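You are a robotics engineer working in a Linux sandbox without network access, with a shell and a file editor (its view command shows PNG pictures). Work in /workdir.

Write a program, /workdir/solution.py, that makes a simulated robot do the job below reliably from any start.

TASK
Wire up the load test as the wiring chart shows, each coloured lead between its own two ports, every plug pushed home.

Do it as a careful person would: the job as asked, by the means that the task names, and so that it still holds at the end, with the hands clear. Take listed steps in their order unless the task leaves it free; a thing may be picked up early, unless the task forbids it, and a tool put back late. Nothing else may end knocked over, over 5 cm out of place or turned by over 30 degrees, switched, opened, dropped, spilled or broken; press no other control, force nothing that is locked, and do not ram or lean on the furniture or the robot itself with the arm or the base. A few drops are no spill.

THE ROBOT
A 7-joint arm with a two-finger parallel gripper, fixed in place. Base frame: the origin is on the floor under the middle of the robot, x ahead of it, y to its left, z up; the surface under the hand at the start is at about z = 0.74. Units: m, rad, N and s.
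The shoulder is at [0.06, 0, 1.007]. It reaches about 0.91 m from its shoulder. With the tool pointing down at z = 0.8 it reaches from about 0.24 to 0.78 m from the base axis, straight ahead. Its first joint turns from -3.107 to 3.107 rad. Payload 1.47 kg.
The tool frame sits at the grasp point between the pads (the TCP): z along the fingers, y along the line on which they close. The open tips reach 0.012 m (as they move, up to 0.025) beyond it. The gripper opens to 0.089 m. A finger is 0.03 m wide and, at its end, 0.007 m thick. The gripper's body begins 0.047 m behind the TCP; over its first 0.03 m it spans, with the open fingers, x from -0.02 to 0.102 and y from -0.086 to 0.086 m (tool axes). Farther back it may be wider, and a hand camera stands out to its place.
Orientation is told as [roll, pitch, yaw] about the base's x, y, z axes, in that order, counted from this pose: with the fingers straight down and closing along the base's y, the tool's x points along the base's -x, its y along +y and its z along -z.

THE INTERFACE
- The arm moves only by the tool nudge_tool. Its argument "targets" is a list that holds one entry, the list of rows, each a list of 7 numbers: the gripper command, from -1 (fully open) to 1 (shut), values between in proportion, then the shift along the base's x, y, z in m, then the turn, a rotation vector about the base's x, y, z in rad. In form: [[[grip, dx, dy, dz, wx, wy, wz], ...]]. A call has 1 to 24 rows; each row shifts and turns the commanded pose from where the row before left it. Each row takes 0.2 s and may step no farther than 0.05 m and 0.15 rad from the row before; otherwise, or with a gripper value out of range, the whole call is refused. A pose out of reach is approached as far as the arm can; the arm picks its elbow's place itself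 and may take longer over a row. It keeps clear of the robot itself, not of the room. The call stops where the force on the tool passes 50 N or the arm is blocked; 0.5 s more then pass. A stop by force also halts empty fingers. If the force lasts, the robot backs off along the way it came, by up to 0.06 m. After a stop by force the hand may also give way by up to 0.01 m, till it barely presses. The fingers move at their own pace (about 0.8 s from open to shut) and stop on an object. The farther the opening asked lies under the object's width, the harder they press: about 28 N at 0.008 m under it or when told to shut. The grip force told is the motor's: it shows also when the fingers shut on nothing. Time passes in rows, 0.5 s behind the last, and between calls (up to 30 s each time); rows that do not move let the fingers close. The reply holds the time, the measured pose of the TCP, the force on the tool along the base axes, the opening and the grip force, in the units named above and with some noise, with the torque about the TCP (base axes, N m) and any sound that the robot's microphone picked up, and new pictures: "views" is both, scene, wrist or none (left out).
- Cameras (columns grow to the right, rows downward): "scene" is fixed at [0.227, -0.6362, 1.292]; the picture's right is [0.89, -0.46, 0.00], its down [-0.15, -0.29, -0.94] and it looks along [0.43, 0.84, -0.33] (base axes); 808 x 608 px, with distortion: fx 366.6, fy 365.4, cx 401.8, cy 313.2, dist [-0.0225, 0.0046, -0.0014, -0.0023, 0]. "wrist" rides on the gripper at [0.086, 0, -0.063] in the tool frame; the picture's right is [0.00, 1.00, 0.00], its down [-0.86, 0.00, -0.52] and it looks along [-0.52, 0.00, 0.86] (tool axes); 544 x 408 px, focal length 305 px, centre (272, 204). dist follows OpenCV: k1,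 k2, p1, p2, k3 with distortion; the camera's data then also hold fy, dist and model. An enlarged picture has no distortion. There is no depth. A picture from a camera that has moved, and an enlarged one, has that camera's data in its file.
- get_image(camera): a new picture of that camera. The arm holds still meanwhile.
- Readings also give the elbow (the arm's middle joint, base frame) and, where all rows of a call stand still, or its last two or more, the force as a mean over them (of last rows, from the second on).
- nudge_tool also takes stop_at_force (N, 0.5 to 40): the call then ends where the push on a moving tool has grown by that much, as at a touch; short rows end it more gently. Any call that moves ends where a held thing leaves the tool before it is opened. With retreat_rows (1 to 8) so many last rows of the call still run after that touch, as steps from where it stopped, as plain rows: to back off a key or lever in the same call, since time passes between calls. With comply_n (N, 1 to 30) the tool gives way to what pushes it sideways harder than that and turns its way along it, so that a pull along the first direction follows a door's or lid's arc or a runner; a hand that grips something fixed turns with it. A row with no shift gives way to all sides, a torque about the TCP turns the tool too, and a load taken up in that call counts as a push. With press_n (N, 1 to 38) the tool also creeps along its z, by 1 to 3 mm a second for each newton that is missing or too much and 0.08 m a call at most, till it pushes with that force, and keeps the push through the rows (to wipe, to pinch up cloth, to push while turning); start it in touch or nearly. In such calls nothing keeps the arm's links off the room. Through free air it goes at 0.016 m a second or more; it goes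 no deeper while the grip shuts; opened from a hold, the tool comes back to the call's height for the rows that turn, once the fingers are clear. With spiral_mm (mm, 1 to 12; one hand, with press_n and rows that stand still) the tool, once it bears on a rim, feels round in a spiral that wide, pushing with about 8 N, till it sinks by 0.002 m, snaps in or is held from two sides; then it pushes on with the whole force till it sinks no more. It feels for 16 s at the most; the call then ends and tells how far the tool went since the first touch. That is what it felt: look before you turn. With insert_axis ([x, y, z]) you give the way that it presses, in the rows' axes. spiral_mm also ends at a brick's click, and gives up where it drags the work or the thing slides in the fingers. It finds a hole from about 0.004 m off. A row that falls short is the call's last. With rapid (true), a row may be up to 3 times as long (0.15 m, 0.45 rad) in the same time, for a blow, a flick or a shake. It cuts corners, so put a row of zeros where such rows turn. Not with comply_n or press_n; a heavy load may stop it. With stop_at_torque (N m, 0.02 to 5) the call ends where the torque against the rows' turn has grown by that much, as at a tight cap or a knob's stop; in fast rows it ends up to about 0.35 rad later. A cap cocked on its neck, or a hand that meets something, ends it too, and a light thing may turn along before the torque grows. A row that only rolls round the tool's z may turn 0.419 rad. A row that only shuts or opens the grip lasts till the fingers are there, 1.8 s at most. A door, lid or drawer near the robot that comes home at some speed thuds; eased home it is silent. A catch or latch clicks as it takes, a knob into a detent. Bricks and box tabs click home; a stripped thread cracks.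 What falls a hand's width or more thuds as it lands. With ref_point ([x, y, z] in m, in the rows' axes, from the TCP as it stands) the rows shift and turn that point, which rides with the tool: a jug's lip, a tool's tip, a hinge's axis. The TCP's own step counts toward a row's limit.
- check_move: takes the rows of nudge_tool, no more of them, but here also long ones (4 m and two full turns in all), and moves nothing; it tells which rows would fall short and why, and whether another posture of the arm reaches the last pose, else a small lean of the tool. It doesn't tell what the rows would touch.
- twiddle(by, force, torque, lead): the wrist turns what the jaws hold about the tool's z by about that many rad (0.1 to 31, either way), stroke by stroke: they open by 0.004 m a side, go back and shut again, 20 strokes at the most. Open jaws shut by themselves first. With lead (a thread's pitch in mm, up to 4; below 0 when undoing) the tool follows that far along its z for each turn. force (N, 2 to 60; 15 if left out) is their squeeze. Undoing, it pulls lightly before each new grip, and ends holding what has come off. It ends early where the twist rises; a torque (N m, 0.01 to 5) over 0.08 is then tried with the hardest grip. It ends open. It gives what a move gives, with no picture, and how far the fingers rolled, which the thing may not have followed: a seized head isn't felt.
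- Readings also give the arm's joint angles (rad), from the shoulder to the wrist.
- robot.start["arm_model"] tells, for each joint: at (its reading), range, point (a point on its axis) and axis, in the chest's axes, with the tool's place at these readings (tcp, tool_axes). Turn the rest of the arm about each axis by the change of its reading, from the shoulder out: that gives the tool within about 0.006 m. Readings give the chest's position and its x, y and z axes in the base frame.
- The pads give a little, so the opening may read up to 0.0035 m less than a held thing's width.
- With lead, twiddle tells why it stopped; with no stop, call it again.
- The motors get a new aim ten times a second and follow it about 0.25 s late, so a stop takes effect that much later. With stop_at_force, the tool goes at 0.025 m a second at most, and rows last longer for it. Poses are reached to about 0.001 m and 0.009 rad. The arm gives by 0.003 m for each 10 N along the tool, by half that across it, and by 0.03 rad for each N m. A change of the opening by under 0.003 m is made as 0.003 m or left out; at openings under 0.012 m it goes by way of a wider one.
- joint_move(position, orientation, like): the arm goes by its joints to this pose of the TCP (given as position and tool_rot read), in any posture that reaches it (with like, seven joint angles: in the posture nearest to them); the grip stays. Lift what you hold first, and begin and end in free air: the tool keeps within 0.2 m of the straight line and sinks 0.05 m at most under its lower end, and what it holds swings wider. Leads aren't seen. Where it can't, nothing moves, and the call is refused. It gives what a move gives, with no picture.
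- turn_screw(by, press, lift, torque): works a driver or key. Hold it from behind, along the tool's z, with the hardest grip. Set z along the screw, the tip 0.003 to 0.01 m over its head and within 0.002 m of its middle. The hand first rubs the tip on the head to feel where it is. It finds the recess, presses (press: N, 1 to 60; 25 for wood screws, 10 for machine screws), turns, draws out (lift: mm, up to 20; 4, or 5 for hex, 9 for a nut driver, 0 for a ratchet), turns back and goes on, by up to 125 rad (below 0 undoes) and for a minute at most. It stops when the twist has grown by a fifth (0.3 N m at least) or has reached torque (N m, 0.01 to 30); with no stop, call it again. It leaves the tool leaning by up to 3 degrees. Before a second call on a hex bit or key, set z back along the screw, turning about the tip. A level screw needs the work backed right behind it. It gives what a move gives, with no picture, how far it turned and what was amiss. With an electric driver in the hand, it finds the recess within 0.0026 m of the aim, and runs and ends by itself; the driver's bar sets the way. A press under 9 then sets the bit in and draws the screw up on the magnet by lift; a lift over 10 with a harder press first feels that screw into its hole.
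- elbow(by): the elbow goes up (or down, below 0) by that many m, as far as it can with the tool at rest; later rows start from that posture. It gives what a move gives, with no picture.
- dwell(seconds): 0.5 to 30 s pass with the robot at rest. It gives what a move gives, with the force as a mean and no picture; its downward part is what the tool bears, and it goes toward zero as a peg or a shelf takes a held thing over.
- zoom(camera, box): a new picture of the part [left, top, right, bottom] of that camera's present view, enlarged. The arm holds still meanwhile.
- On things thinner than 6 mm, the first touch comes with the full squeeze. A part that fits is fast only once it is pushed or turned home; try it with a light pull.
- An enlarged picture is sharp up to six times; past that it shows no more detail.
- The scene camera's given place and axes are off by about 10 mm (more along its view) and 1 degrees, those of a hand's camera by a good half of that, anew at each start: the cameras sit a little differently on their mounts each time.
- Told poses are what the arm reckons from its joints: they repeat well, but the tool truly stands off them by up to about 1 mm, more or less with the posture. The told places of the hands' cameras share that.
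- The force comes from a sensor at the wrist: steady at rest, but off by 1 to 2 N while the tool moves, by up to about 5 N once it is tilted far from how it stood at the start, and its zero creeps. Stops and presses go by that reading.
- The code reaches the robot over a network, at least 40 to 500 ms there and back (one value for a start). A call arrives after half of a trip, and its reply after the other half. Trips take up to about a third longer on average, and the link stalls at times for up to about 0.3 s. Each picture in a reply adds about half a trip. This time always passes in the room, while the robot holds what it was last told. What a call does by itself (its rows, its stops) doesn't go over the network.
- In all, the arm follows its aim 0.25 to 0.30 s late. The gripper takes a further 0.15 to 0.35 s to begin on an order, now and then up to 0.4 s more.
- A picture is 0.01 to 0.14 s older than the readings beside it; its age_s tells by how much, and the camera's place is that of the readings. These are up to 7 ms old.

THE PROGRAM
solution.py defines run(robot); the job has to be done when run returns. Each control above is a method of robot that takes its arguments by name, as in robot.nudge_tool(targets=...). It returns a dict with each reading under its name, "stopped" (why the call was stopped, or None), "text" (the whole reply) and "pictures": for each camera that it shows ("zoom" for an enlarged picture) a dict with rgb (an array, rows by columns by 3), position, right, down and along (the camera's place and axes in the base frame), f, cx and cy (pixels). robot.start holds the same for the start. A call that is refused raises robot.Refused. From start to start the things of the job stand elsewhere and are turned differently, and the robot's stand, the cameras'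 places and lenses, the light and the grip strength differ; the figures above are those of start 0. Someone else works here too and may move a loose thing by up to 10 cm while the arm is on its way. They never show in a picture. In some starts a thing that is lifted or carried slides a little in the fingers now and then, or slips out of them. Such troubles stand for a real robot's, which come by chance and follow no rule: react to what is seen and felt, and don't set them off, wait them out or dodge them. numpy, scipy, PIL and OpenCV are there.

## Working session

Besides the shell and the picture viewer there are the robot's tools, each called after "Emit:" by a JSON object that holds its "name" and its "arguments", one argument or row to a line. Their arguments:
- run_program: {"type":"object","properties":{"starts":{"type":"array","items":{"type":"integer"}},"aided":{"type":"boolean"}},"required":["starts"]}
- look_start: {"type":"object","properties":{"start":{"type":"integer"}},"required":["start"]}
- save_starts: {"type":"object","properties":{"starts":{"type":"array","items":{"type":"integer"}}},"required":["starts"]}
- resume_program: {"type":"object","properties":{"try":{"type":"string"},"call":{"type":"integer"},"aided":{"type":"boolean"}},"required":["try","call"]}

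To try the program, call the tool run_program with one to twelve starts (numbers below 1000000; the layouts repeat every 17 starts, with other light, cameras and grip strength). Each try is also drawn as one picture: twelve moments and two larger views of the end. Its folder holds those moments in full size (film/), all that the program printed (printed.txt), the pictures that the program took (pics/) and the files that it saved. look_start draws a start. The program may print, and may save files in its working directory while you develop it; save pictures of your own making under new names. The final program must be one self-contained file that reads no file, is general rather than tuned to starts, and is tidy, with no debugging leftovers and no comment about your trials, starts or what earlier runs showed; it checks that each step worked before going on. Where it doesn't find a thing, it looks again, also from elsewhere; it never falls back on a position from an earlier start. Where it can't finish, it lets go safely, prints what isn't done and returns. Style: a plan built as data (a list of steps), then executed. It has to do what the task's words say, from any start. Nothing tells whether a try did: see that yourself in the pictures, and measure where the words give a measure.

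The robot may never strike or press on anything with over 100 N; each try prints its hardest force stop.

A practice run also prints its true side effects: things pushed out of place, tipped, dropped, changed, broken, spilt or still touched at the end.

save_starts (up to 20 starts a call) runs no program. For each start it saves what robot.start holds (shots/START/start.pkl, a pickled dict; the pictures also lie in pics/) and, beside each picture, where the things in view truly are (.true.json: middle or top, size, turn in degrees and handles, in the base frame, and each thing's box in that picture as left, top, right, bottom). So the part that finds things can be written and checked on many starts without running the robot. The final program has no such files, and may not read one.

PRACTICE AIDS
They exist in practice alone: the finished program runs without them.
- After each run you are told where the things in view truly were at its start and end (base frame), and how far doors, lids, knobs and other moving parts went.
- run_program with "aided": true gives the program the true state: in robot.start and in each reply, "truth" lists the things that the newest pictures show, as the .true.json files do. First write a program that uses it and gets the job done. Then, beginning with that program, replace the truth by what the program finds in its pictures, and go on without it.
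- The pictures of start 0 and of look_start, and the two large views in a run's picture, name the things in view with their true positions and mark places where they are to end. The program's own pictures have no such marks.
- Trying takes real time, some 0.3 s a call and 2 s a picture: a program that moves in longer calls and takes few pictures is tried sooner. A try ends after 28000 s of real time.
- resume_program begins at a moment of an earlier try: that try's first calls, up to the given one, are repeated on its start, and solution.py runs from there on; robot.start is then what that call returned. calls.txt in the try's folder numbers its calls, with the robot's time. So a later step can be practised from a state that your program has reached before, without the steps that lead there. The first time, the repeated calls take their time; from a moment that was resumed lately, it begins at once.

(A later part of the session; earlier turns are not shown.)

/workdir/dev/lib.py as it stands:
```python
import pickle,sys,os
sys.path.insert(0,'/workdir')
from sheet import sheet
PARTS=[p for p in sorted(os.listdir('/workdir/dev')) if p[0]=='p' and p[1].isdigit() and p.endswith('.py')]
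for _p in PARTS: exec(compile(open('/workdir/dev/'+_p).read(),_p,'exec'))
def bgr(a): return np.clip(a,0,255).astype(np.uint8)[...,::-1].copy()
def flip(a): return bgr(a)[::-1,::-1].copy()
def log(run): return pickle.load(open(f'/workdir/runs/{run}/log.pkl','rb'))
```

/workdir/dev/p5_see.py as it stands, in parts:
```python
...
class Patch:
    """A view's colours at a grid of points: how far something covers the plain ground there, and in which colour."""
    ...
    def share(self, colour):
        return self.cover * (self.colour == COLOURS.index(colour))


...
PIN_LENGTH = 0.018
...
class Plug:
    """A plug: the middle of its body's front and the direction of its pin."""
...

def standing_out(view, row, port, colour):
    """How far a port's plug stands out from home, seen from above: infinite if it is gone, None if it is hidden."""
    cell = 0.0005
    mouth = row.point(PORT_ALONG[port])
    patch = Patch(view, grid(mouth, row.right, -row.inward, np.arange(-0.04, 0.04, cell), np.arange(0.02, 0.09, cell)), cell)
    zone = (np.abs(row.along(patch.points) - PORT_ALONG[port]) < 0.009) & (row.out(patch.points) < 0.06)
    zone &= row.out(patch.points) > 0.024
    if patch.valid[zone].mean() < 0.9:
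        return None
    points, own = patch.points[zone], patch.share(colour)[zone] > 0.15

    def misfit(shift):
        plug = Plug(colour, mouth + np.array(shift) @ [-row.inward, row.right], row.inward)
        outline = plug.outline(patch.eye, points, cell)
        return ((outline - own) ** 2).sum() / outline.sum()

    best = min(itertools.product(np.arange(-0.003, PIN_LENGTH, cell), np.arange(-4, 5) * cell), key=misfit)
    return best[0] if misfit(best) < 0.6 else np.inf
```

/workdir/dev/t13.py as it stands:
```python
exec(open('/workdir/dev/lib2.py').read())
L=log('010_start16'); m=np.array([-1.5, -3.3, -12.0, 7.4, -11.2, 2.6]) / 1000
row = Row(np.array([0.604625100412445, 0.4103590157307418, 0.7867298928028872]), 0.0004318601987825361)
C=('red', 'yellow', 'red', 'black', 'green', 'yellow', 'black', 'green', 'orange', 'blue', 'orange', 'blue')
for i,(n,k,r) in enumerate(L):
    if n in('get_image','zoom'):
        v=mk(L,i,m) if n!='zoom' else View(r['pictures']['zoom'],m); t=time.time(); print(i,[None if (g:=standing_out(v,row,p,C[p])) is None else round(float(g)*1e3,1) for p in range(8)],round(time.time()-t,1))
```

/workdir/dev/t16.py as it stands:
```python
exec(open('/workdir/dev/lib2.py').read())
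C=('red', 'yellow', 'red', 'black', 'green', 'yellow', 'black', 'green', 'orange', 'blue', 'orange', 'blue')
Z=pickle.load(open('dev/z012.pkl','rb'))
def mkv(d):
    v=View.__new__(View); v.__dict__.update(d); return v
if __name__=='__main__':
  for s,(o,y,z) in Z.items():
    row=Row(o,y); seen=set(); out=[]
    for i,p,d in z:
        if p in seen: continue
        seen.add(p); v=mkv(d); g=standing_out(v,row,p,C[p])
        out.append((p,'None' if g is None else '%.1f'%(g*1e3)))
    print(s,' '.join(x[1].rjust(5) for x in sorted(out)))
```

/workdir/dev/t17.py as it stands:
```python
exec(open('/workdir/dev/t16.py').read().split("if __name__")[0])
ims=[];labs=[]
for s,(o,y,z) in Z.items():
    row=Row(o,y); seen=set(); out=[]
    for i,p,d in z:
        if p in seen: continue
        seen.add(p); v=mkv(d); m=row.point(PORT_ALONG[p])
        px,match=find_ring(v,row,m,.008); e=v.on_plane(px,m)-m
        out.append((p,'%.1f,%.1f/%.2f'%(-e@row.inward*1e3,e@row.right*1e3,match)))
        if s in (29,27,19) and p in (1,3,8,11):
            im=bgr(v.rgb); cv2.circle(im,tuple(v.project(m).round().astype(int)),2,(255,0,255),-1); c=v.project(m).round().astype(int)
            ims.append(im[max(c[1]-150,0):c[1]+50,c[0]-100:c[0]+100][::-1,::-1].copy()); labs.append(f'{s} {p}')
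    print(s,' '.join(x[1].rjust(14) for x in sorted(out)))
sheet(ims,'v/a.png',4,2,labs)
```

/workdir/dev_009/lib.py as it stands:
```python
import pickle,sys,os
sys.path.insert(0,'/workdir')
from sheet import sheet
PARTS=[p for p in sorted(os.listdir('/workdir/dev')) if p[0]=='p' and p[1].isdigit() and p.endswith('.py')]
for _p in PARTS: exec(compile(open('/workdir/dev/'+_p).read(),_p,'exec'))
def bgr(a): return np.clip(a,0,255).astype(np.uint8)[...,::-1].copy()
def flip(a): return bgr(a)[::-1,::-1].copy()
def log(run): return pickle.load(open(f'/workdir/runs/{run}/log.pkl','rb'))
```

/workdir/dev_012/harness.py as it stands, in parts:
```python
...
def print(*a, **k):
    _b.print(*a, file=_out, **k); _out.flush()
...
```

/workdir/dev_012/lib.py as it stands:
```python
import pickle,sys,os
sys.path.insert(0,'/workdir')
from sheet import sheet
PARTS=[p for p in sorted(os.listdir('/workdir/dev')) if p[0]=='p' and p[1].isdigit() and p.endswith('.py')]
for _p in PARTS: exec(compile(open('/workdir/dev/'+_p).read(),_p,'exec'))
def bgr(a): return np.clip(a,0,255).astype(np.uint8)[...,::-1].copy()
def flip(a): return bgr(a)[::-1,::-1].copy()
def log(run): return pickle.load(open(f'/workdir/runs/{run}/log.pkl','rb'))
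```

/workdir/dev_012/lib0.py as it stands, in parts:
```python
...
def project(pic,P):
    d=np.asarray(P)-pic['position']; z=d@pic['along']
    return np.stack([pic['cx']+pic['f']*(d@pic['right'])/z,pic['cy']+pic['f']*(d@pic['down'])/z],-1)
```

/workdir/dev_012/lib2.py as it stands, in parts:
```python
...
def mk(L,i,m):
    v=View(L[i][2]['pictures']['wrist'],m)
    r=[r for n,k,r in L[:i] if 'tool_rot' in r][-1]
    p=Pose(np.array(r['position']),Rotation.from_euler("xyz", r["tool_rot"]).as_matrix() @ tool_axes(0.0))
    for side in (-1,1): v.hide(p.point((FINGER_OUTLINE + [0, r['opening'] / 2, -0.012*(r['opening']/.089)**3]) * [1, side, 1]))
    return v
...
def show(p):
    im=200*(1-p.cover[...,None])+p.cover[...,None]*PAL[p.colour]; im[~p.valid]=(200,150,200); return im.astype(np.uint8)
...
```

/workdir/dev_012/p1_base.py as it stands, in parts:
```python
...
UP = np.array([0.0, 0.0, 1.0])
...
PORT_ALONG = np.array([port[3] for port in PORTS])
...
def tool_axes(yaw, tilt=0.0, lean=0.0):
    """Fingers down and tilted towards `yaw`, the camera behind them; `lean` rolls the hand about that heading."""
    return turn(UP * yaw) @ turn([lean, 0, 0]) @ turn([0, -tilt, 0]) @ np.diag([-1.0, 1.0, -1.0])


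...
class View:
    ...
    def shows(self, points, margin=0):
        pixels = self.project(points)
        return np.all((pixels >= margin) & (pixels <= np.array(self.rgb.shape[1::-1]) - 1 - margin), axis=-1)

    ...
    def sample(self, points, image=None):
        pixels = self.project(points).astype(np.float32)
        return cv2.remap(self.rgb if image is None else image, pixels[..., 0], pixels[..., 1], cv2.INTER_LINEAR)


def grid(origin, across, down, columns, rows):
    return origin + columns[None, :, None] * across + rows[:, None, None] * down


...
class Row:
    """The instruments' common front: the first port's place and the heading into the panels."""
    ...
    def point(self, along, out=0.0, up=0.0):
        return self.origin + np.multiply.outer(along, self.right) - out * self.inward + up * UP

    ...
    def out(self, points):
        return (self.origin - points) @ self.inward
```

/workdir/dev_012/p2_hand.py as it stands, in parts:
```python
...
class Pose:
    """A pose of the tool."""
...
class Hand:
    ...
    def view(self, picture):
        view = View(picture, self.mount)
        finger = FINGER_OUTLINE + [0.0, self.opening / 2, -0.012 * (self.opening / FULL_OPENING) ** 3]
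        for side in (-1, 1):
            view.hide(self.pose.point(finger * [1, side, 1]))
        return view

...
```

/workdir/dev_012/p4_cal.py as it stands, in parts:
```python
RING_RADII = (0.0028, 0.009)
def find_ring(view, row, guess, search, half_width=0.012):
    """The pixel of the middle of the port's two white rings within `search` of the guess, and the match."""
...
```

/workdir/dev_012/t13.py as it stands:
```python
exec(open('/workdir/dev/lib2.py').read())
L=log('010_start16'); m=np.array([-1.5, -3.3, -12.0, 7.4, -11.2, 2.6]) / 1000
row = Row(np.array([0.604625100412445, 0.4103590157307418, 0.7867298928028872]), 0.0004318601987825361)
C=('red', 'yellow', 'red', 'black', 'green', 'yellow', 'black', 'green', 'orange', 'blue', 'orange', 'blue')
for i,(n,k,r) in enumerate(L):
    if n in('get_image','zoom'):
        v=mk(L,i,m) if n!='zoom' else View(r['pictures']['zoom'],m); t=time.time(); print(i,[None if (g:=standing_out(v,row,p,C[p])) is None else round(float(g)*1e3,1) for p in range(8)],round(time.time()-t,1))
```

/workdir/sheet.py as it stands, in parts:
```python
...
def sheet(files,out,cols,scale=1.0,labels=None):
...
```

View /workdir/v/a.png

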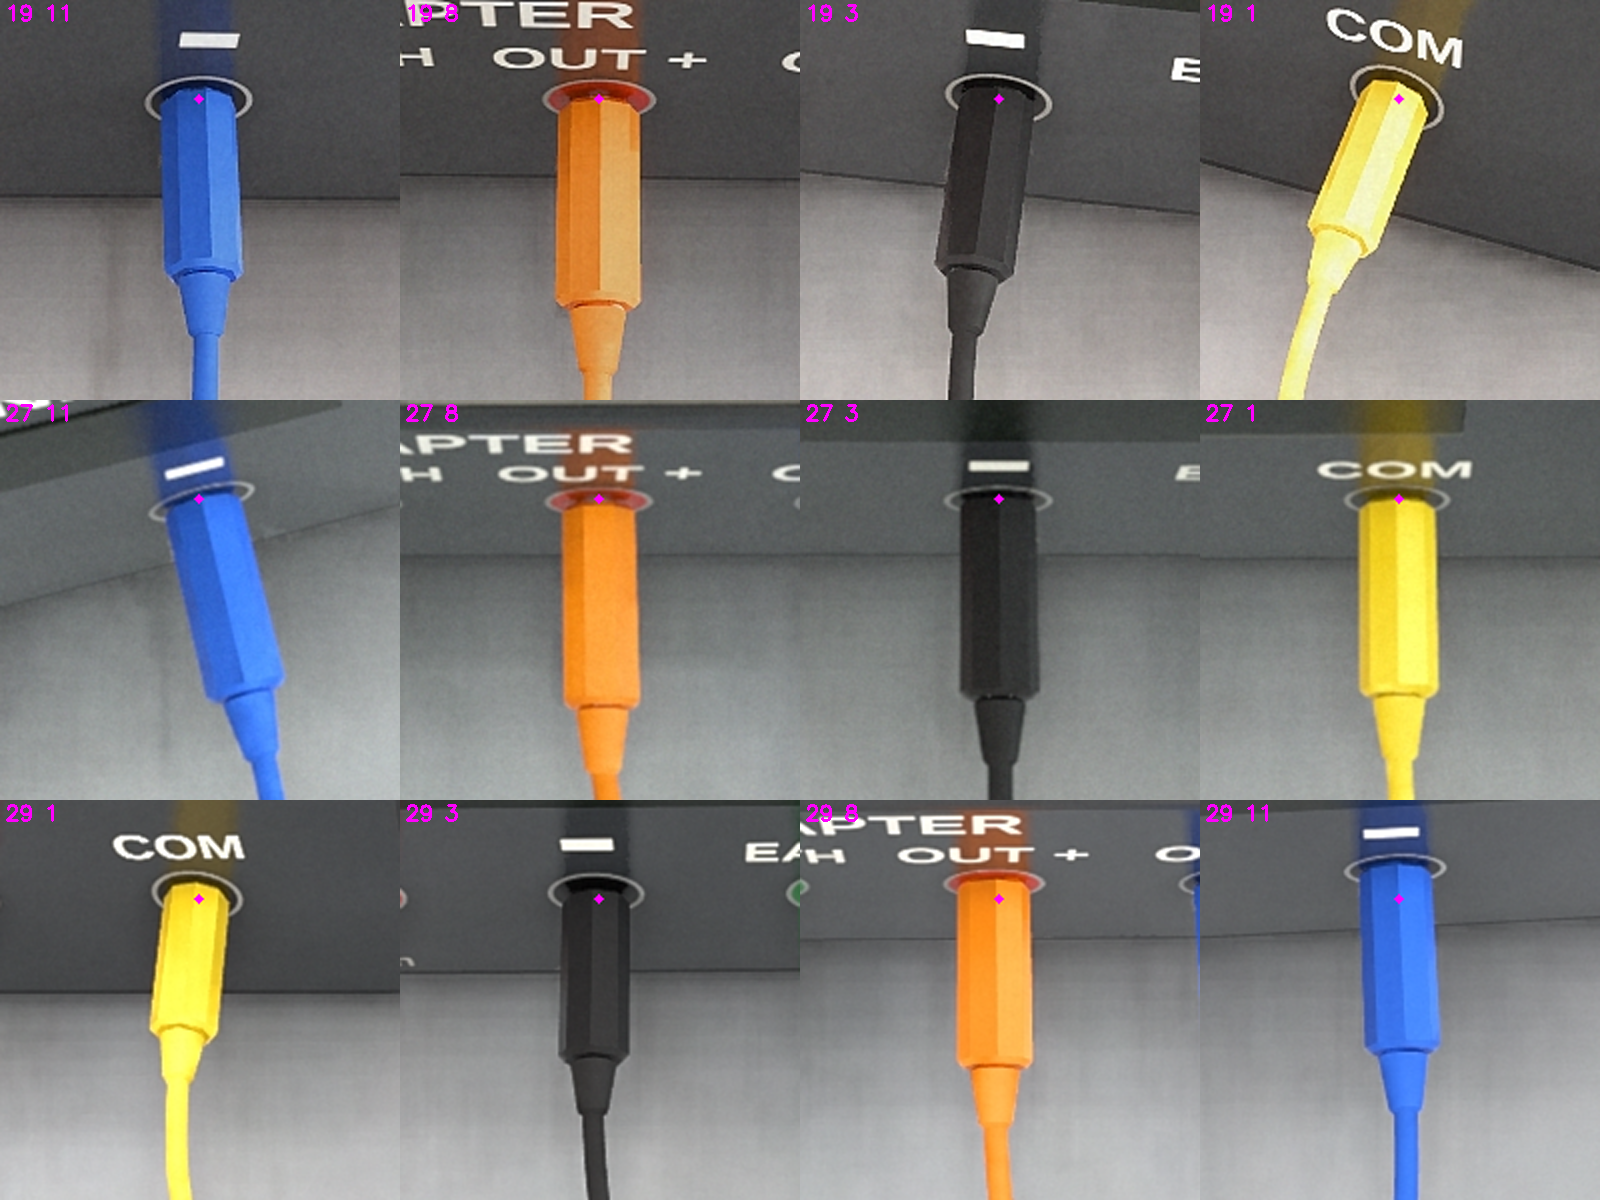

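```bash
cd /workdir; python - <<'EOF'
s=open('/workdir/dev/p5_see.py').read()
i=s.index('def standing_out')
s=s[:i]+'''def mouth_from_above(view, row, port):
    """A filled port's place, from the upper part of its white ring."""
    angles = np.radians(np.arange(-25, 206, 10))[:, None]
    arc = RING_RADII[1] * (np.cos(angles) * row.right + np.sin(angles) * UP)
    shifts = itertools.product(np.arange(-0.0025, 0.0025, 0.00025), np.arange(-0.005, 0.005, 0.00025))
    places = np.array([row.point(PORT_ALONG[port] + along, out) for along, out in shifts])
    on, inside, outside = (view.sample(places[:, None] + scale * arc).min(axis=-1) for scale in (1.0, 0.85, 1.2))
    return places[np.clip(on - np.maximum(inside, outside), -20, 20).sum(axis=1).argmax()]


def standing_out(view, row, port, colour):
    """How far a port's plug stands out from home, seen from above: infinite if it is gone, None if it is hidden."""
    cell = 0.0005
    mouth = mouth_from_above(view, row, port)
    across, outs = np.meshgrid(np.arange(-0.04, 0.04, cell), np.arange(0.02, 0.09, cell))
    patch = Patch(view, grid(mouth, row.right, -row.inward, across[0], outs[:, 0]), cell)
    zone = (np.abs(across) < 0.009) & (outs > 0.024) & (outs < 0.06)
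    if patch.valid[zone].mean() < 0.9:
        return None
    points, own = patch.points[zone], patch.share(colour)[zone] > 0.5

    def misfit(shift):
        plug = Plug(colour, mouth + np.array(shift) @ [-row.inward, row.right], row.inward)
        outline = plug.outline(patch.eye, points, cell)
        return ((outline - own) ** 2).sum() / outline.sum()

    best = min(itertools.product(np.arange(-0.003, PIN_LENGTH, cell), np.arange(-6, 7) * cell), key=misfit)
    return best[0] if misfit(best) < 0.6 else np.inf
'''
open('/workdir/dev/p5_see.py','w').write(s)
EOF
python dev/t16.py; sed -i 's/px,match=find_ring(v,row,m,.008); e=v.on_plane(px,m)-m/match=0; e=mouth_from_above(v,row,p)-m/; s/%.1f,%.1f\/%.2f/%.1f,%.1f%.0s/; s/rjust(14)/rjust(9)/' dev/t17.py; python dev/t17.py; python dev/t13.py
```

```text
18   1.0   0.0   0.5  -0.5  -1.0   0.0   0.5  -0.5   1.5   0.0   0.0   0.0
19   0.0   inf   1.0  -0.5  -0.5  -3.0  -0.5  -0.5   1.5   0.0  -3.0   0.0
21   0.5   0.5   0.0  -0.5  -1.0   1.0   0.5  -1.0   1.5   0.5   0.5   0.0
23   0.5   0.0  17.0   0.0  -0.5   0.0  -0.5   0.0   0.5   0.0   0.0  -0.5
24   0.0   0.0   0.5  -0.5  -0.5  -0.5  -0.5  -0.5   1.0   0.0   0.0   0.0
25   0.0   0.5   0.0  -0.5  -0.5   1.0   0.0  -0.5   0.0   0.0   0.0   0.0
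27   0.0   1.0   0.0  -0.5  -0.5   0.0   0.0  -0.5   1.5   0.5   0.0   0.0
29   0.0   0.5   0.5   1.0   0.0   0.5   0.0   0.0   0.5   0.0   0.5   0.0
30   0.0   1.0   1.5  -0.5   0.5   0.5  -0.5  -0.5   0.0   0.5   0.0   0.0
31   1.0   0.0   0.0  -0.5   1.0  -0.5   0.0  -0.5   0.0   0.0   0.0   1.0
32   0.0   0.0   1.5   0.0   0.0   1.5   1.0  -0.5   0.5   0.0   inf   0.5
18   0.0,0.5   0.0,0.5  -1.7,2.3  -0.0,0.2   0.3,0.0  -0.7,2.0   0.3,0.2  0.3,-0.0   0.2,0.3   0.2,0.5  -0.5,0.3  -0.0,0.3
19  0.5,-0.3  0.3,-0.2 -0.0,-0.3   0.5,0.0   0.0,0.0   0.3,0.2   0.5,0.2  0.8,-0.0   0.5,0.0  0.8,-0.0  0.5,-0.5  0.8,-0.0
21  0.0,-0.2 -0.3,-0.3  0.0,-0.2  0.7,-0.5  0.0,-0.3 -0.0,-0.3  0.3,-0.0  0.3,-0.3  0.0,-0.3   0.0,0.2   0.2,0.0  -0.0,0.3
23 -1.0,-0.2  1.2,-2.5  -3.0,1.2 -0.5,-0.5  0.5,-0.8 -0.2,-0.5  0.0,-0.8 -0.5,-0.5  0.3,-0.5  0.5,-1.0  0.5,-0.8   1.5,0.5
24 -0.8,-0.5 -0.8,-0.5 -0.5,-0.3 -0.3,-0.5 -0.3,-0.7 -0.3,-0.3 -0.0,-0.3  0.3,-0.3   0.5,0.0   0.5,0.5  1.0,-1.0  1.5,-0.5
25  -0.2,0.3 -0.3,-0.0 -0.3,-0.0  -0.5,0.3  -0.2,0.2  -0.3,0.0  -0.3,0.0  0.3,-0.5 -0.3,-0.0   0.0,0.2 -0.0,-0.3   0.0,0.3
27  0.8,-0.5  0.5,-0.3  0.5,-0.3  0.3,-0.2  0.5,-0.2  0.5,-0.3  0.5,-0.3   0.5,0.0  0.5,-0.0  1.0,-0.0  0.8,-0.0   0.8,0.5
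29 -0.5,-0.5 -0.5,-0.5 -0.8,-0.5 -1.0,-0.5 -1.0,-0.5 -1.5,-1.0 -2.0,-0.8 -2.2,-1.0 -2.5,-1.0 -3.0,-0.7 -4.3,-1.0 -5.0,-0.5
30   0.0,0.0  -0.2,0.0  -0.2,0.0 -0.2,-0.0   0.0,0.0 -0.0,-0.3   0.0,0.0 -0.0,-0.3 -0.0,-0.3 -0.2,-0.0  0.2,-0.2  0.2,-0.0
31  0.8,-0.5  0.8,-0.5  0.7,-0.2  0.7,-0.3  0.7,-0.2  0.5,-0.3  0.5,-0.3  0.2,-0.5  0.5,-0.2   0.5,0.5  0.5,-0.2  0.5,-0.5
32   0.5,0.0  0.5,-0.5   0.0,0.3  0.3,-0.0   0.0,1.3   0.0,0.3  0.3,-0.0 -0.0,-0.3  -0.3,0.2 -0.5,-0.0  -0.3,0.0 -0.5,-0.0
2 [inf, inf, 3.0, -2.0, 1.5, inf, inf, inf] 0.9
3 [None, None, 0.0, -1.0, -0.5, None, None, None] 0.4
5 [inf, inf, 0.0, -2.0, -2.0, inf, inf, None] 0.8
6 [None, None, 0.0, -0.5, -0.5, None, None, None] 0.4
8 [inf, inf, 2.0, -1.5, 0.0, inf, inf, inf] 0.9
9 [None, None, 0.0, -0.5, 0.0, None, None, None] 0.4
43 [inf, inf, 6.0, 6.0, -1.5, inf, inf, None] 0.8
44 [None, None, 3.0, 7.5, 0.0, None, None, None] 0.4
46 [inf, inf, 3.5, 6.0, -2.0, inf, inf, None] 0.8
47 [None, None, 3.0, 7.5, -0.5, None, None, None] 0.4
49 [inf, inf, 5.5, 10.5, 0.0, inf, inf, inf] 0.9
50 [None, None, 3.0, 7.0, 0.0, None, None, None] 0.4
```

```bash
cd /workdir; sed -i 's/patch.share(colour)\[zone\] > 0.5/patch.share(colour)[zone] > 0.2/; s/shifts = itertools.product(np.arange(-0.0025, 0.0025, 0.00025), np.arange(-0.005, 0.005, 0.00025))/shifts = itertools.product(np.arange(-0.006, 0.006, 0.00025), repeat=2)/' dev/p5_see.py; python dev/t16.py; cat > dev/t18.py <<'EOF'
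exec(open('/workdir/dev/t16.py').read().split("if __name__")[0])
ims=[];labs=[]
for s,p in ((19,1),(19,5),(19,10),(32,10),(23,2),(23,1),(18,2),(30,2)):
    o,y,z=Z[s]; row=Row(o,y); i,_,d=[x for x in z if x[1]==p][0]; v=mkv(d)
    cell=.0005; pa=Patch(v, grid(row.point(PORT_ALONG[p]), row.right, -row.inward, np.arange(-0.04, 0.04, cell), np.arange(0.02, 0.09, cell)), cell)
    im=flip(v.rgb); im[-140:,:160]=show(pa); ims.append(im); labs.append(f'{s} p{p} {standing_out(v,row,p,C[p])}')
sheet(ims,'v/a.png',4,.8,labs)
EOF
python dev/t18.py
```

```text
18   1.5   0.5   1.0   0.0   0.0   0.5   1.0   0.0   1.5   0.5   0.5   0.5
19   0.5   0.0   1.5  -0.5   0.0   1.5   0.0   0.0   2.0   0.0  -0.5   0.0
21   1.0   0.5   0.5   0.0  -0.5   2.0   1.0   0.0   2.0   1.0   1.0   0.5
23   1.0   0.5   0.5   0.5   0.0   0.5  -0.5   0.5   1.0   0.5   0.5   0.0
24   0.5   1.0   1.0   0.0   0.0   1.0   0.0   0.5   1.5   1.0   0.5   0.5
25   1.0   1.0   0.5   0.0   0.0   1.5   0.0   0.5   0.5   0.5   1.0   0.5
27   0.5   1.5   0.5   0.0   0.0   1.0   0.5   0.5   2.0   1.0   0.5   0.5
29   1.0   1.0   1.0   1.5   0.5   1.5   0.5   0.0   1.0   0.5   1.0   0.5
30   0.5   1.5   2.0   0.0   1.5   1.0   0.0   0.0   0.5   1.0   0.5   0.0
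31   1.5   0.5   0.5   0.0   1.5   0.5   0.0   0.0   0.5   0.5   0.5   1.5
32   0.5   1.0   2.0   0.5   0.5   2.0   1.5   0.0   1.5   0.5   1.5   1.0
```

View /workdir/v/a.png

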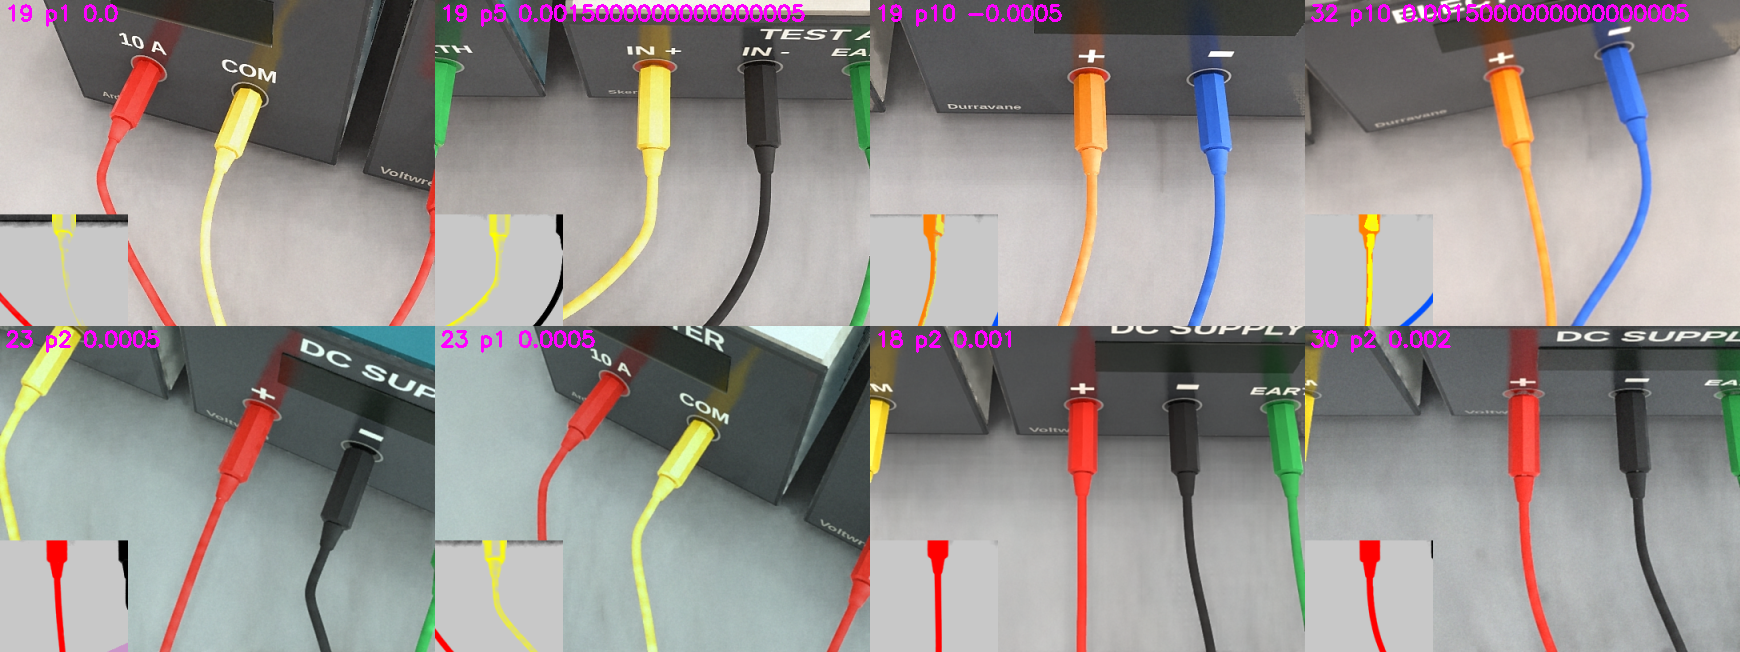

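```bash
cd /workdir; cat > dev/t19.py <<'EOF'
exec(open('/workdir/dev/lib2.py').read())
for s in (18,23,29,27):
    L=log(f'012_start{s}'); out=[]; last=None; n0=0
    for i,(n,k,r) in enumerate(L):
        if r.get('pictures') and i:
            p=list(r['pictures'].values())[0]
            if not n0: print(r.keys(),[ (a,b) for a,b in p.items() if a!='rgb']); n0=1
            P=Pose(np.array(last['position']),Rotation.from_euler("xyz", last["tool_rot"]).as_matrix() @ tool_axes(0.0))
            loc=(np.array(p['position'])-P.place)@P.axes; al=np.array(p['along'])@P.axes
            out.append((i,n,loc,al,p.get('age_s')))
        if 'tool_rot' in r and not r.get('pictures'): last=r
    m=np.median([o[2] for o in out],0); a=np.median([o[3] for o in out],0)
    print(s,len(out),[(o[0],o[1][0],round(np.linalg.norm(o[2]-m)*1e3,1),round(np.linalg.norm(o[3]-a)*1e3),o[4]) for o in out if np.linalg.norm(o[2]-m)>.0007 or np.linalg.norm(o[3]-a)>.003])
    if s in(18,23):
        Z=pickle.load(open('dev/z012.pkl','rb'))[s][2]; print([(i,p) for i,p,_ in Z[:16]])
EOF
python dev/t19.py | sed 's/np.float64//g'
```

```text
dict_keys(['stopped', 'text', 'taken', 'pictures']) [('position', array([0.2055, 0.1345, 1.0831])), ('right', array([-3.418e-01,  9.397e-01,  5.000e-04])), ('down', array([0.3885, 0.1409, 0.9106])), ('along', array([ 0.8557,  0.3115, -0.4133])), ('f', 305.0), ('cx', 272.0), ('cy', 204.0), ('age_s', 0.111)]
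18 147 [(3, 'g', (0.8), 2, 0.111), (7, 'g', (0.9), 1, 0.13), (9, 'g', (1.1), 1, 0.127), (11, 'g', (0.9), 1, 0.108), (15, 'g', (0.8), 1, 0.116), (17, 'g', (0.6), 4, 0.137), (19, 'g', (0.9), 1, 0.115), (21, 'g', (1.3), 1, 0.128), (33, 'g', (0.6), 3, 0.136), (69, 'g', (0.5), 3, 0.112), (77, 'g', (0.8), 1, 0.128), (116, 'g', (0.5), 3, 0.114), (120, 'g', (0.8), 2, 0.112), (161, 'g', (0.4), 3, 0.121), (172, 'g', (0.5), 3, 0.121), (202, 'g', (1.1), 2, 0.124), (206, 'g', (0.6), 5, 0.123), (208, 'g', (1.2), 2, 0.104), (245, 'g', (1.1), 1, 0.111), (259, 'g', (1.0), 1, 0.11), (290, 'g', (0.7), 3, 0.122), (315, 'z', (1.5), 1, 0.134), (335, 'g', (1.1), 5, 0.126), (337, 'g', (1.2), 3, 0.117), (345, 'g', (1.0), 1, 0.132), (381, 'g', (1.7), 6, 0.132), (383, 'g', (1.5), 4, 0.12), (387, 'g', (1.0), 1, 0.116), (391, 'g', (0.8), 1, 0.112), (393, 'g', (0.8), 2, 0.134), (397, 'g', (0.9), 1, 0.12), (429, 'g', (0.6), 3, 0.121), (439, 'g', (0.9), 1, 0.136), (442, 'g', (1.2), 1, 0.133), (476, 'g', (1.4), 2, 0.108), (489, 'g', (1.3), 2, 0.115), (520, 'g', (1.7), 3, 0.107), (524, 'g', (0.8), 1, 0.123), (543, 'g', (1.0), 1, 0.113), (549, 'g', (0.3), 3, 0.104), (551, 'g', (0.5), 3, 0.109), (589, 'z', (2.0), 4, 0.134), (595, 'z', (2.1), 2, 0.129), (605, 'z', (1.5), 4, 0.121)]
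[(585, 0), (587, 1), (589, 2), (591, 3), (593, 4), (595, 5), (597, 6), (599, 7), (601, 8), (603, 9), (605, 10), (607, 11)]
dict_keys(['stopped', 'text', 'taken', 'pictures']) [('position', array([0.2061, 0.1355, 1.0846])), ('right', array([-0.3449,  0.9386, -0.0014])), ('down', array([0.389 , 0.1442, 0.9099])), ('along', array([ 0.8542,  0.3133, -0.4149])), ('f', 305.0), ('cx', 272.0), ('cy', 204.0), ('age_s', 0.106)]
23 441 [(3, 'g', (1.0), 2, 0.106), (5, 'g', (1.6), 1, 0.114), (11, 'g', (1.0), 0, 0.124), (13, 'g', (1.1), 0, 0.124), (17, 'g', (1.3), 1, 0.107), (19, 'g', (1.1), 1, 0.12), (21, 'g', (1.4), 1, 0.108), (25, 'g', (1.8), 1, 0.115), (54, 'z', (0.7), 0, 0.12), (87, 'g', (0.8), 1, 0.105), (89, 'g', (1.3), 3, 0.12), (118, 'g', (0.7), 3, 0.121), (120, 'g', (0.7), 2, 0.108), (122, 'g', (0.4), 3, 0.122), (126, 'g', (1.0), 1, 0.119), (132, 'g', (1.0), 2, 0.105), (145, 'z', (0.8), 1, 0.113), (227, 'g', (1.3), 2, 0.119), (233, 'g', (0.9), 2, 0.121), (237, 'g', (1.8), 1, 0.093), (239, 'g', (0.7), 3, 0.098), (280, 'g', (0.9), 1, 0.117), (286, 'g', (0.8), 2, 0.094), (374, 'g', (1.4), 2, 0.111), (380, 'g', (1.0), 2, 0.122), (382, 'g', (0.8), 2, 0.113), (401, 'g', (1.1), 2, 0.123), (407, 'g', (0.7), 2, 0.107), (510, 'g', (0.7), 1, 0.124), (551, 'g', (1.3), 2, 0.113), (553, 'g', (1.7), 4, 0.105), (590, 'g', (1.0), 2, 0.101), (592, 'g', (1.2), 3, 0.113), (622, 'g', (0.8), 1, 0.101), (633, 'z', (0.8), 3, 0.111), (655, 'g', (0.9), 2, 0.103), (667, 'g', (0.8), 1, 0.109), (702, 'z', (1.3), 1, 0.098), (710, 'z', (1.0), 1, 0.094), (720, 'z', (3.1), 6, 0.113), (722, 'z', (1.2), 4, 0.115), (761, 'g', (0.8), 2, 0.101), (769, 'g', (0.7), 5, 0.108), (817, 'g', (1.0), 0, 0.106), (833, 'g', (0.7), 3, 0.099), (857, 'g', (1.0), 0, 0.116), (873, 'g', (0.9), 1, 0.105), (905, 'g', (0.8), 2, 0.118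), (921, 'g', (0.9), 2, 0.102), (948, 'g', (0.9), 1, 0.11), (954, 'g', (0.3), 7, 0.113), (966, 'g', (1.1), 1, 0.104), (972, 'g', (1.0), 6, 0.108), (1001, 'g', (0.9), 2, 0.103), (1005, 'g', (1.1), 2, 0.124), (1011, 'g', (1.1), 2, 0.103), (1034, 'g', (0.8), 1, 0.11), (1038, 'g', (1.1), 1, 0.112), (1040, 'g', (0.8), 3, 0.093), (1042, 'g', (0.7), 1, 0.106), (1050, 'g', (0.9), 2, 0.1), (1082, 'g', (1.6), 4, 0.11), (1084, 'g', (1.2), 1, 0.099), (1090, 'g', (0.8), 1, 0.103), (1096, 'g', (1.1), 2, 0.094), (1098, 'g', (0.4), 8, 0.098), (1102, 'g', (1.3), 3, 0.123), (1132, 'g', (0.8), 0, 0.12), (1144, 'g', (2.1), 1, 0.122), (1158, 'g', (1.0), 1, 0.106), (1164, 'g', (1.0), 2, 0.094), (1176, 'g', (0.7), 5, 0.098), (1178, 'g', (0.8), 2, 0.126), (1188, 'g', (1.0), 1, 0.095), (1192, 'g', (0.9), 1, 0.094), (1194, 'g', (0.7), 2, 0.097), (1196, 'g', (1.6), 3, 0.102), (1200, 'g', (0.9), 2, 0.1), (1206, 'g', (1.6), 1, 0.111), (1223, 'g', (0.9), 1, 0.103), (1227, 'g', (0.8), 5, 0.103), (1235, 'g', (0.8), 1, 0.114), (1249, 'g', (0.8), 1, 0.096), (1251, 'g', (1.0), 2, 0.101), (1264, 'g', (0.9), 1, 0.105), (1266, 'g', (0.8), 2, 0.109), (1274, 'g', (0.9), 1, 0.105), (1280, 'g', (0.7), 4, 0.104), (1295, 'g', (0.7), 3, 0.107), (1307, 'g', (1.1), 2, 0.099), (1315, 'g', (0.9), 3, 0.12), (1321, 'g', (0.7), 1, 0.107), (1325, 'g', (0.6), 4, 0.123), (1327, 'g', (0.8), 2, 0.104), (1331, 'g', (1.0), 1, 0.109), (1339, 'g', (0.8), 2, 0.096), (1343, 'g', (2.0), 2, 0.111), (1347, 'g', (1.3), 5, 0.113), (1360, 'g', (0.8), 1, 0.104), (1362, 'g', (0.7), 0, 0.117), (1368, 'g', (0.9), 4, 0.098), (1374, 'g', (0.8), 1, 0.107), (1378, 'g', (1.8), 2, 0.125), (1394, 'g', (0.4), 5, 0.101), (1396, 'g', (0.8), 1, 0.094), (1398, 'g', (1.0), 2, 0.098), (1420, 'g', (0.9), 3, 0.119)]
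[(702, 11), (704, 10), (706, 9), (708, 8), (710, 7), (712, 6), (714, 5), (716, 4), (718, 3), (720, 2), (722, 1), (724, 1), (726, 1), (728, 0), (1432, 11), (1434, 10)]
dict_keys(['stopped', 'text', 'taken', 'pictures']) [('position', array([0.2098, 0.1375, 1.0838])), ('right', array([-3.341e-01,  9.425e-01, -8.000e-04])), ('down', array([0.3915, 0.1395, 0.9095])), ('along', array([ 0.8574,  0.3035, -0.4157])), ('f', 305.0), ('cx', 272.0), ('cy', 204.0), ('age_s', 0.024)]
29 173 [(3, 'g', (1.2), 2, 0.024), (5, 'g', (1.2), 3, 0.04), (9, 'g', (0.8), 0, 0.032), (15, 'g', (0.6), 4, 0.035), (17, 'g', (1.2), 2, 0.028), (23, 'g', (1.1), 2, 0.036), (31, 'g', (0.9), 1, 0.018), (33, 'g', (0.7), 3, 0.021), (35, 'g', (0.8), 1, 0.039), (39, 'g', (1.0), 4, 0.049), (43, 'g', (0.8), 3, 0.024), (45, 'g', (0.7), 4, 0.046), (47, 'g', (0.7), 3, 0.045), (89, 'g', (0.8), 1, 0.044), (127, 'g', (1.2), 4, 0.04), (138, 'g', (1.1), 2, 0.047), (140, 'g', (0.7), 2, 0.033), (148, 'z', (1.4), 3, 0.023), (169, 'g', (1.1), 3, 0.024), (179, 'g', (1.0), 2, 0.037), (230, 'g', (0.8), 2, 0.033), (262, 'g', (0.6), 4, 0.032), (266, 'g', (1.2), 1, 0.026), (272, 'g', (0.7), 1, 0.048), (312, 'g', (0.7), 2, 0.035), (314, 'g', (0.8), 3, 0.025), (368, 'g', (0.9), 4, 0.033), (370, 'g', (0.8), 2, 0.026), (395, 'z', (0.8), 2, 0.029), (419, 'g', (0.8), 1, 0.018), (423, 'g', (1.0), 3, 0.032), (429, 'g', (0.8), 4, 0.025), (462, 'g', (0.7), 3, 0.041), (464, 'g', (0.3), 3, 0.03), (466, 'g', (0.9), 1, 0.036), (475, 'g', (0.9), 2, 0.046), (508, 'g', (0.8), 1, 0.026), (510, 'g', (0.6), 3, 0.022), (518, 'g', (0.9), 2, 0.023), (521, 'g', (0.8), 1, 0.036), (523, 'g', (1.0), 2, 0.048), (554, 'g', (0.8), 2, 0.048), (583, 'g', (0.9), 2, 0.025), (585, 'g', (0.9), 2, 0.025), (609, 'g', (1.6), 3, 0.038), (613, 'g', (0.9), 3, 0.039), (631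, 'g', (1.3), 4, 0.036), (641, 'g', (0.8), 1, 0.031), (659, 'g', (1.5), 2, 0.019), (671, 'g', (0.6), 3, 0.034), (673, 'g', (1.0), 1, 0.033), (708, 'z', (0.7), 2, 0.017), (710, 'z', (0.9), 1, 0.019), (718, 'z', (0.8), 2, 0.041), (722, 'z', (0.9), 3, 0.03), (724, 'z', (1.8), 0, 0.028)]
dict_keys(['stopped', 'text', 'taken', 'pictures']) [('position', array([0.2064, 0.1347, 1.0844])), ('right', array([-0.3391,  0.9408,  0.0065])), ('down', array([0.3883, 0.1337, 0.9119])), ('along', array([ 0.857 ,  0.3116, -0.4106])), ('f', 305.0), ('cx', 272.0), ('cy', 204.0), ('age_s', 0.025)]
27 178 [(11, 'g', (1.1), 1, 0.037), (13, 'g', (1.6), 2, 0.03), (17, 'g', (0.8), 1, 0.02), (19, 'g', (0.9), 3, 0.029), (23, 'g', (1.3), 2, 0.019), (31, 'g', (0.8), 2, 0.034), (35, 'g', (1.0), 4, 0.016), (49, 'z', (0.8), 2, 0.025), (72, 'g', (0.8), 1, 0.018), (74, 'g', (0.8), 5, 0.014), (84, 'g', (1.2), 1, 0.025), (122, 'g', (1.0), 2, 0.026), (124, 'g', (1.3), 1, 0.025), (167, 'g', (1.5), 4, 0.022), (204, 'g', (0.8), 2, 0.022), (208, 'g', (0.6), 3, 0.033), (210, 'g', (0.8), 3, 0.028), (214, 'g', (0.5), 4, 0.03), (220, 'g', (0.8), 3, 0.039), (248, 'g', (0.8), 5, 0.04), (252, 'g', (0.8), 2, 0.034), (258, 'g', (0.7), 3, 0.014), (294, 'g', (1.0), 1, 0.04), (300, 'g', (0.7), 2, 0.017), (310, 'g', (1.6), 0, 0.015), (341, 'g', (0.7), 1, 0.018), (351, 'g', (0.1), 3, 0.033), (385, 'g', (0.9), 0, 0.015), (391, 'g', (0.5), 4, 0.015), (393, 'g', (1.0), 2, 0.038), (437, 'g', (0.7), 3, 0.044), (457, 'g', (0.5), 4, 0.013), (461, 'g', (1.1), 6, 0.02), (463, 'g', (0.9), 2, 0.039), (484, 'g', (1.0), 4, 0.041), (486, 'g', (0.3), 4, 0.037), (488, 'g', (0.4), 5, 0.032), (490, 'g', (0.8), 1, 0.031), (517, 'g', (0.9), 0, 0.029), (538, 'g', (0.9), 3, 0.014), (546, 'g', (0.9), 3, 0.016), (550, 'g', (1.1), 1, 0.017), (553, 'g',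 (0.8), 1, 0.015), (582, 'g', (0.8), 3, 0.014), (590, 'g', (0.7), 2, 0.031), (594, 'g', (1.0), 3, 0.026), (630, 'g', (0.4), 3, 0.042), (644, 'g', (0.8), 2, 0.016), (671, 'z', (0.8), 2, 0.037), (673, 'z', (1.3), 3, 0.016), (679, 'z', (0.6), 3, 0.035), (725, 'z', (0.3), 3, 0.024), (727, 'z', (1.2), 2, 0.026), (729, 'z', (1.7), 3, 0.021), (731, 'z', (0.7), 1, 0.036)]
```

```bash
cd /workdir; cat > dev/t20.py <<'EOF'
exec(open('/workdir/dev/lib2.py').read())
ims=[]
for s in (29,24,27):
    L=log(f'012_start{s}'); E=pickle.load(open(f'/workdir/runs/012_start{s}/events.pkl','rb')); e=E[0][2]; row=Row(e['origin'],e['yaw'])
    I=[i for i,(n,k,r) in enumerate(L) if n=='get_image' and i<E[0][1]][-6:]
    print(s,I,np.round(e['mount']*1e3,1),row)
    V=[mk(L,i,e['mount']) for i in I]
    for v in V:
        o=''
        for p,pl in enumerate(row.point(PORT_ALONG)):
            if v.shows(pl,12) and np.linalg.norm(pl-v.place)<.45:
                px,m=find_ring(v,row,pl,.004); d=(px-v.project(pl))*np.linalg.norm(pl-v.place)/v.f*1e3
                o+=f' {p}:{d[0]:.1f},{d[1]:.1f}/{m:.2f}'
        print('  ',o)
        if s==29: ims.append(flip(v.rgb))
sheet(ims,'v/a.png',3,1)
EOF
python dev/t20.py; grep -E "^\s+\[([0-9]|[12][0-9]|3[0-5])\]" runs/012_start29/out.txt | cut -c1-200
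```

```text
29 [21, 23, 25, 29, 31, 33] [  2.    0.1 -19.5   3.1   8.1   4.6] Row(origin=array([0.13793887, 0.78964536, 0.78874417]), yaw=np.float64(0.7782515127685175))
    6:-1.3,-0.1/0.79 7:-1.0,-0.0/0.68 8:-0.8,-0.1/0.77 9:-0.5,-0.0/0.81 10:0.4,-0.0/0.79 11:0.9,0.1/0.82
    5:1.0,0.2/0.71 6:0.4,0.1/0.78 7:0.1,0.2/0.78 8:-0.2,0.1/0.79 9:-0.2,0.0/0.83 10:0.1,-0.6/0.78 11:0.6,-0.9/0.79
    2:0.1,0.1/0.69 3:-0.1,-0.0/0.77 4:-0.2,-0.2/0.71 5:-0.0,-0.0/0.53 6:-0.3,-0.4/0.84 7:-0.3,-0.4/0.78 8:-0.1,-0.4/0.77 9:-0.0,-0.4/0.85 10:0.7,0.1/0.77 11:1.2,0.3/0.76
    0:3.4,-0.5/0.79 1:2.0,0.1/0.82 2:0.6,0.6/0.83 3:0.2,0.7/0.85 4:-0.0,0.7/0.81 5:-0.2,0.4/0.77 6:-0.6,0.6/0.50 7:-2.9,-2.3/0.03 8:-0.0,0.4/0.32 9:-0.0,-0.4/0.76
    0:1.0,3.3/0.84 1:0.3,2.5/0.84 2:-0.4,1.6/0.83 3:-0.5,1.2/0.84 4:-0.6,1.0/0.81 5:-0.3,0.3/0.76 6:-0.0,0.0/0.72 7:0.3,-0.1/0.64
    0:1.0,0.3/0.81 1:0.3,0.3/0.85 2:-0.5,0.1/0.82 3:-0.9,0.2/0.82 4:-1.2,0.0/0.75 5:-1.4,-0.1/0.71
24 [7, 9, 11, 15, 17, 19] [ 1.   3.7 -7.2  1.9  4.  -7.6] Row(origin=array([0.13624223, 0.78586258, 0.78761686]), yaw=np.float64(0.7889498494230757))
    0:-0.3,-1.0/0.86 1:-0.0,-0.8/0.86 2:0.5,-0.6/0.82 3:0.8,-0.5/0.85 4:1.0,-0.5/0.79
    0:-0.4,-1.5/0.77 1:0.0,-1.1/0.83 2:0.3,-0.5/0.84 3:0.3,-0.2/0.84 4:0.2,-0.1/0.79 5:0.0,0.2/0.81 6:-0.4,0.3/0.77
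    0:-2.4,0.5/0.73 1:-1.3,0.2/0.80 2:-0.3,-0.1/0.82 3:-0.1,-0.1/0.85 4:0.1,-0.2/0.81 5:0.4,-0.2/0.83 6:0.2,-0.6/0.21 7:0.5,1.6/-0.01 8:3.6,2.4/0.18 9:0.5,0.2/0.80
    2:-0.2,0.4/0.61 3:-0.1,0.2/0.76 4:-3.7,2.4/0.34 5:0.6,0.7/0.61 6:0.2,0.3/0.85 7:0.1,0.2/0.81 8:0.0,0.2/0.86 9:-0.0,0.1/0.86 10:-0.5,-0.1/0.83 11:-1.0,-0.4/0.81
    5:0.2,-0.4/0.79 6:0.2,-0.3/0.83 7:0.4,-0.2/0.79 8:0.3,-0.2/0.85 9:0.3,-0.0/0.86 10:0.1,0.4/0.83 11:-0.1,0.7/0.78
    6:0.0,0.4/0.77 7:0.0,0.3/0.77 8:-0.1,0.3/0.82 9:-0.2,0.2/0.84 10:-0.5,0.2/0.84 11:-0.8,0.1/0.86
27 [9, 11, 13, 17, 19, 21] [ 6.5  2.7 -0.3 -2.1  5.  -1.3] Row(origin=array([0.60592367, 0.41047873, 0.78627181]), yaw=np.float64(0.0019623228285645146))
    0:0.4,0.1/0.86 1:0.2,-0.0/0.87 2:0.2,-0.1/0.82 3:0.2,-0.1/0.85 4:0.3,-0.2/0.79
    0:-0.1,0.3/0.86 1:-0.1,0.1/0.86 2:-0.1,0.0/0.85 3:-0.1,0.0/0.87 4:-0.1,-0.1/0.82 5:0.1,-0.2/0.81 6:0.1,-0.4/0.76
    1:0.6,-0.0/0.84 2:0.2,0.1/0.85 3:0.1,0.1/0.87 4:0.0,0.0/0.85 5:0.1,-0.1/0.85 6:-0.0,-0.1/0.80 7:-1.0,-3.8/0.23 8:-3.5,-2.4/-0.03 9:1.9,3.9/0.38
    3:0.1,0.1/0.74 4:0.1,0.1/0.76 5:-4.1,1.6/0.11 6:0.0,0.0/0.88 7:0.0,0.0/0.83 8:0.1,0.1/0.87 9:0.0,0.1/0.89 10:-0.0,0.2/0.83 11:-0.1,0.2/0.81
    5:-0.3,-0.1/0.72 6:-0.3,0.0/0.84 7:-0.2,0.1/0.81 8:-0.2,0.2/0.87 9:-0.2,0.2/0.87 10:-0.1,0.4/0.84 11:-0.3,0.5/0.86
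    6:-0.0,-0.3/0.73 7:0.1,-0.2/0.76 8:-0.1,-0.2/0.84 9:-0.1,-0.2/0.88 10:-0.0,-0.2/0.84 11:-0.1,-0.2/0.87
   [1] t=2.1 joint  {'position': [0.40426331826854023, 0.10527472486182894, 1.007], 'orientation': [0.0, -0.1499999999999999, -0.15323328595984928], 'like': [0.29676671404015076, -0.3, 0.0, 2.2, 0.0, 
   [2] t=4.3 nudge [-98.   66.3  73.6]  -> [0.306, 0.1721, 1.0813] [-0.003, -0.6, 0.344] F[0.4, -0.2, -0.1] o0.0889 g0.0 q7=-2.691 ez=1.182 
   [3] get_image  
   [4] t=7.0 nudge [-142.9  109.6   -1.3]  -> [0.1626, 0.2825, 1.0797] [-0.004, -0.604, 0.964] F[0.5, -0.2, -0.1] o0.0889 g0.0 q7=-2.768 ez=1.1791 
   [5] get_image  
   [6] t=11.8 nudge [  -7.9  414.3 -162.3]  -> [0.1555, 0.6957, 0.9189] [0.003, -0.21, 0.688] F[0.2, -0.1, -0.1] o0.0889 g0.1 q7=-2.166 ez=1.178 
   [7] get_image  
   [8] t=15.5 nudge [-34.1 -37.1 -54.1]  -> [0.1217, 0.6585, 0.8631] [-0.482, -0.635, 0.983] F[0.3, -0.2, 0.0] o0.0889 g0.0 q7=-1.723 ez=1.194 
   [9] get_image  
   [10] t=19.4 nudge [118.7 -86.1  37.7]  -> [0.2391, 0.5724, 0.9011] [0.405, -0.295, 0.162] F[0.2, -0.2, -0.1] o0.0889 g0.1 q7=-1.766 ez=1.2758 
   [11] get_image  
   [12] t=22.2 nudge [ 0.   0.  68.9]  -> [0.2401, 0.5723, 0.9694] [0.405, -0.293, 0.162] F[0.3, -0.5, 0.1] o0.0889 g0.1 q7=-1.895 ez=1.2891 
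   [13] t=28.5 joint  {'position': [0.28777962776600496, 0.27877668692840907, 1.007], 'orientation': [1.1102230246251565e-16, -0.1499999999999999, 1.335734115067221], 'like': [0.8857341150672211, -0.3
   [14] t=31.7 nudge [ 109.1  133.9 -105.3]  -> [0.3973, 0.4124, 0.9013] [-0.398, -0.284, 1.38] F[0.5, -0.3, 0.3] o0.0889 g0.1 q7=2.407 ez=1.2592 
   [15] get_image  
   [16] t=34.9 nudge [  83.3 -120.8  -36.5]  -> [0.4801, 0.2933, 0.8642] [0.482, -0.649, 0.555] F[0.0, -0.4, -0.4] o0.0889 g0.0 q7=1.578 ez=1.287 
   [17] get_image  
   [18] t=38.5 nudge [32.4 37.9 53.2]  -> [0.5124, 0.3299, 0.9181] [0.001, -0.206, 0.859] F[0.3, -0.2, -0.1] o0.0889 g0.2 q7=2.454 ez=1.2569 
   [19] get_image  
   [20] t=40.8 nudge [-17.7 -19.5  28.5]  -> [0.4949, 0.3105, 0.9473] [-0.002, -0.21, 0.862] F[0.3, -0.2, 0.1] o0.0889 g0.1 q7=2.52 ez=1.2781 
   [21] get_image  
   [22] t=43.6 nudge [-35.3 -50.8 -70.5]  -> [0.459, 0.2593, 0.8762] [0.492, -0.642, 0.552] F[0.2, -0.5, -0.4] o0.0889 g0.0 q7=1.604 ez=1.2999 
   [23] get_image  
   [24] t=47.4 nudge [-80.5 127.3  48.9]  -> [0.3785, 0.3866, 0.9255] [-0.405, -0.288, 1.388] F[0.4, -0.5, 0.2] o0.0889 g0.0 q7=2.494 ez=1.275 
   [25] get_image  
   [26] t=50.3 nudge [ 0.   0.  44.5]  -> [0.3791, 0.3859, 0.9689] [-0.4, -0.285, 1.388] F[0.3, -0.3, -0.3] o0.0889 g0.1 q7=2.464 ez=1.273 
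   [27] t=57.1 joint  {'position': [0.15643492942592474, 0.34684334271630024, 1.007], 'orientation': [0.0, -0.1499999999999999, 0.8496097841133404], 'like': [1.2996097841133403, -0.3, 0.0, 2.2, 0.0, 1
   [28] t=59.4 nudge [ 57.5 208.2 -81.5]  -> [0.2138, 0.5551, 0.9255] [0.4, -0.281, 0.168] F[0.2, -0.5, 0.2] o0.0889 g0.1 q7=-1.857 ez=1.2901 
   [29] get_image  
   [30] t=62.8 nudge [-124.7   83.3  -48.7]  -> [0.0886, 0.6382, 0.8767] [-0.491, -0.642, 0.996] F[0.3, -0.4, -0.1] o0.0889 g0.0 q7=-1.698 ez=1.2102 
   [31] get_image  
   [32] t=65.5 nudge [45.  41.3 69.9]  -> [0.1339, 0.6796, 0.9465] [0.003, -0.206, 0.686] F[0.0, -0.2, -0.2] o0.0889 g0.0 q7=-2.173 ez=1.202 
   [33] get_image  
   [34] t=70.4 nudge [ 155.  -218.5   96.1]  -> [0.2898, 0.4615, 1.0427] [0.002, -1.136, 0.775] F[0.5, -0.4, -0.3] o0.0889 g0.1 q7=-1.052 ez=1.3029 
   [35] get_image  
```

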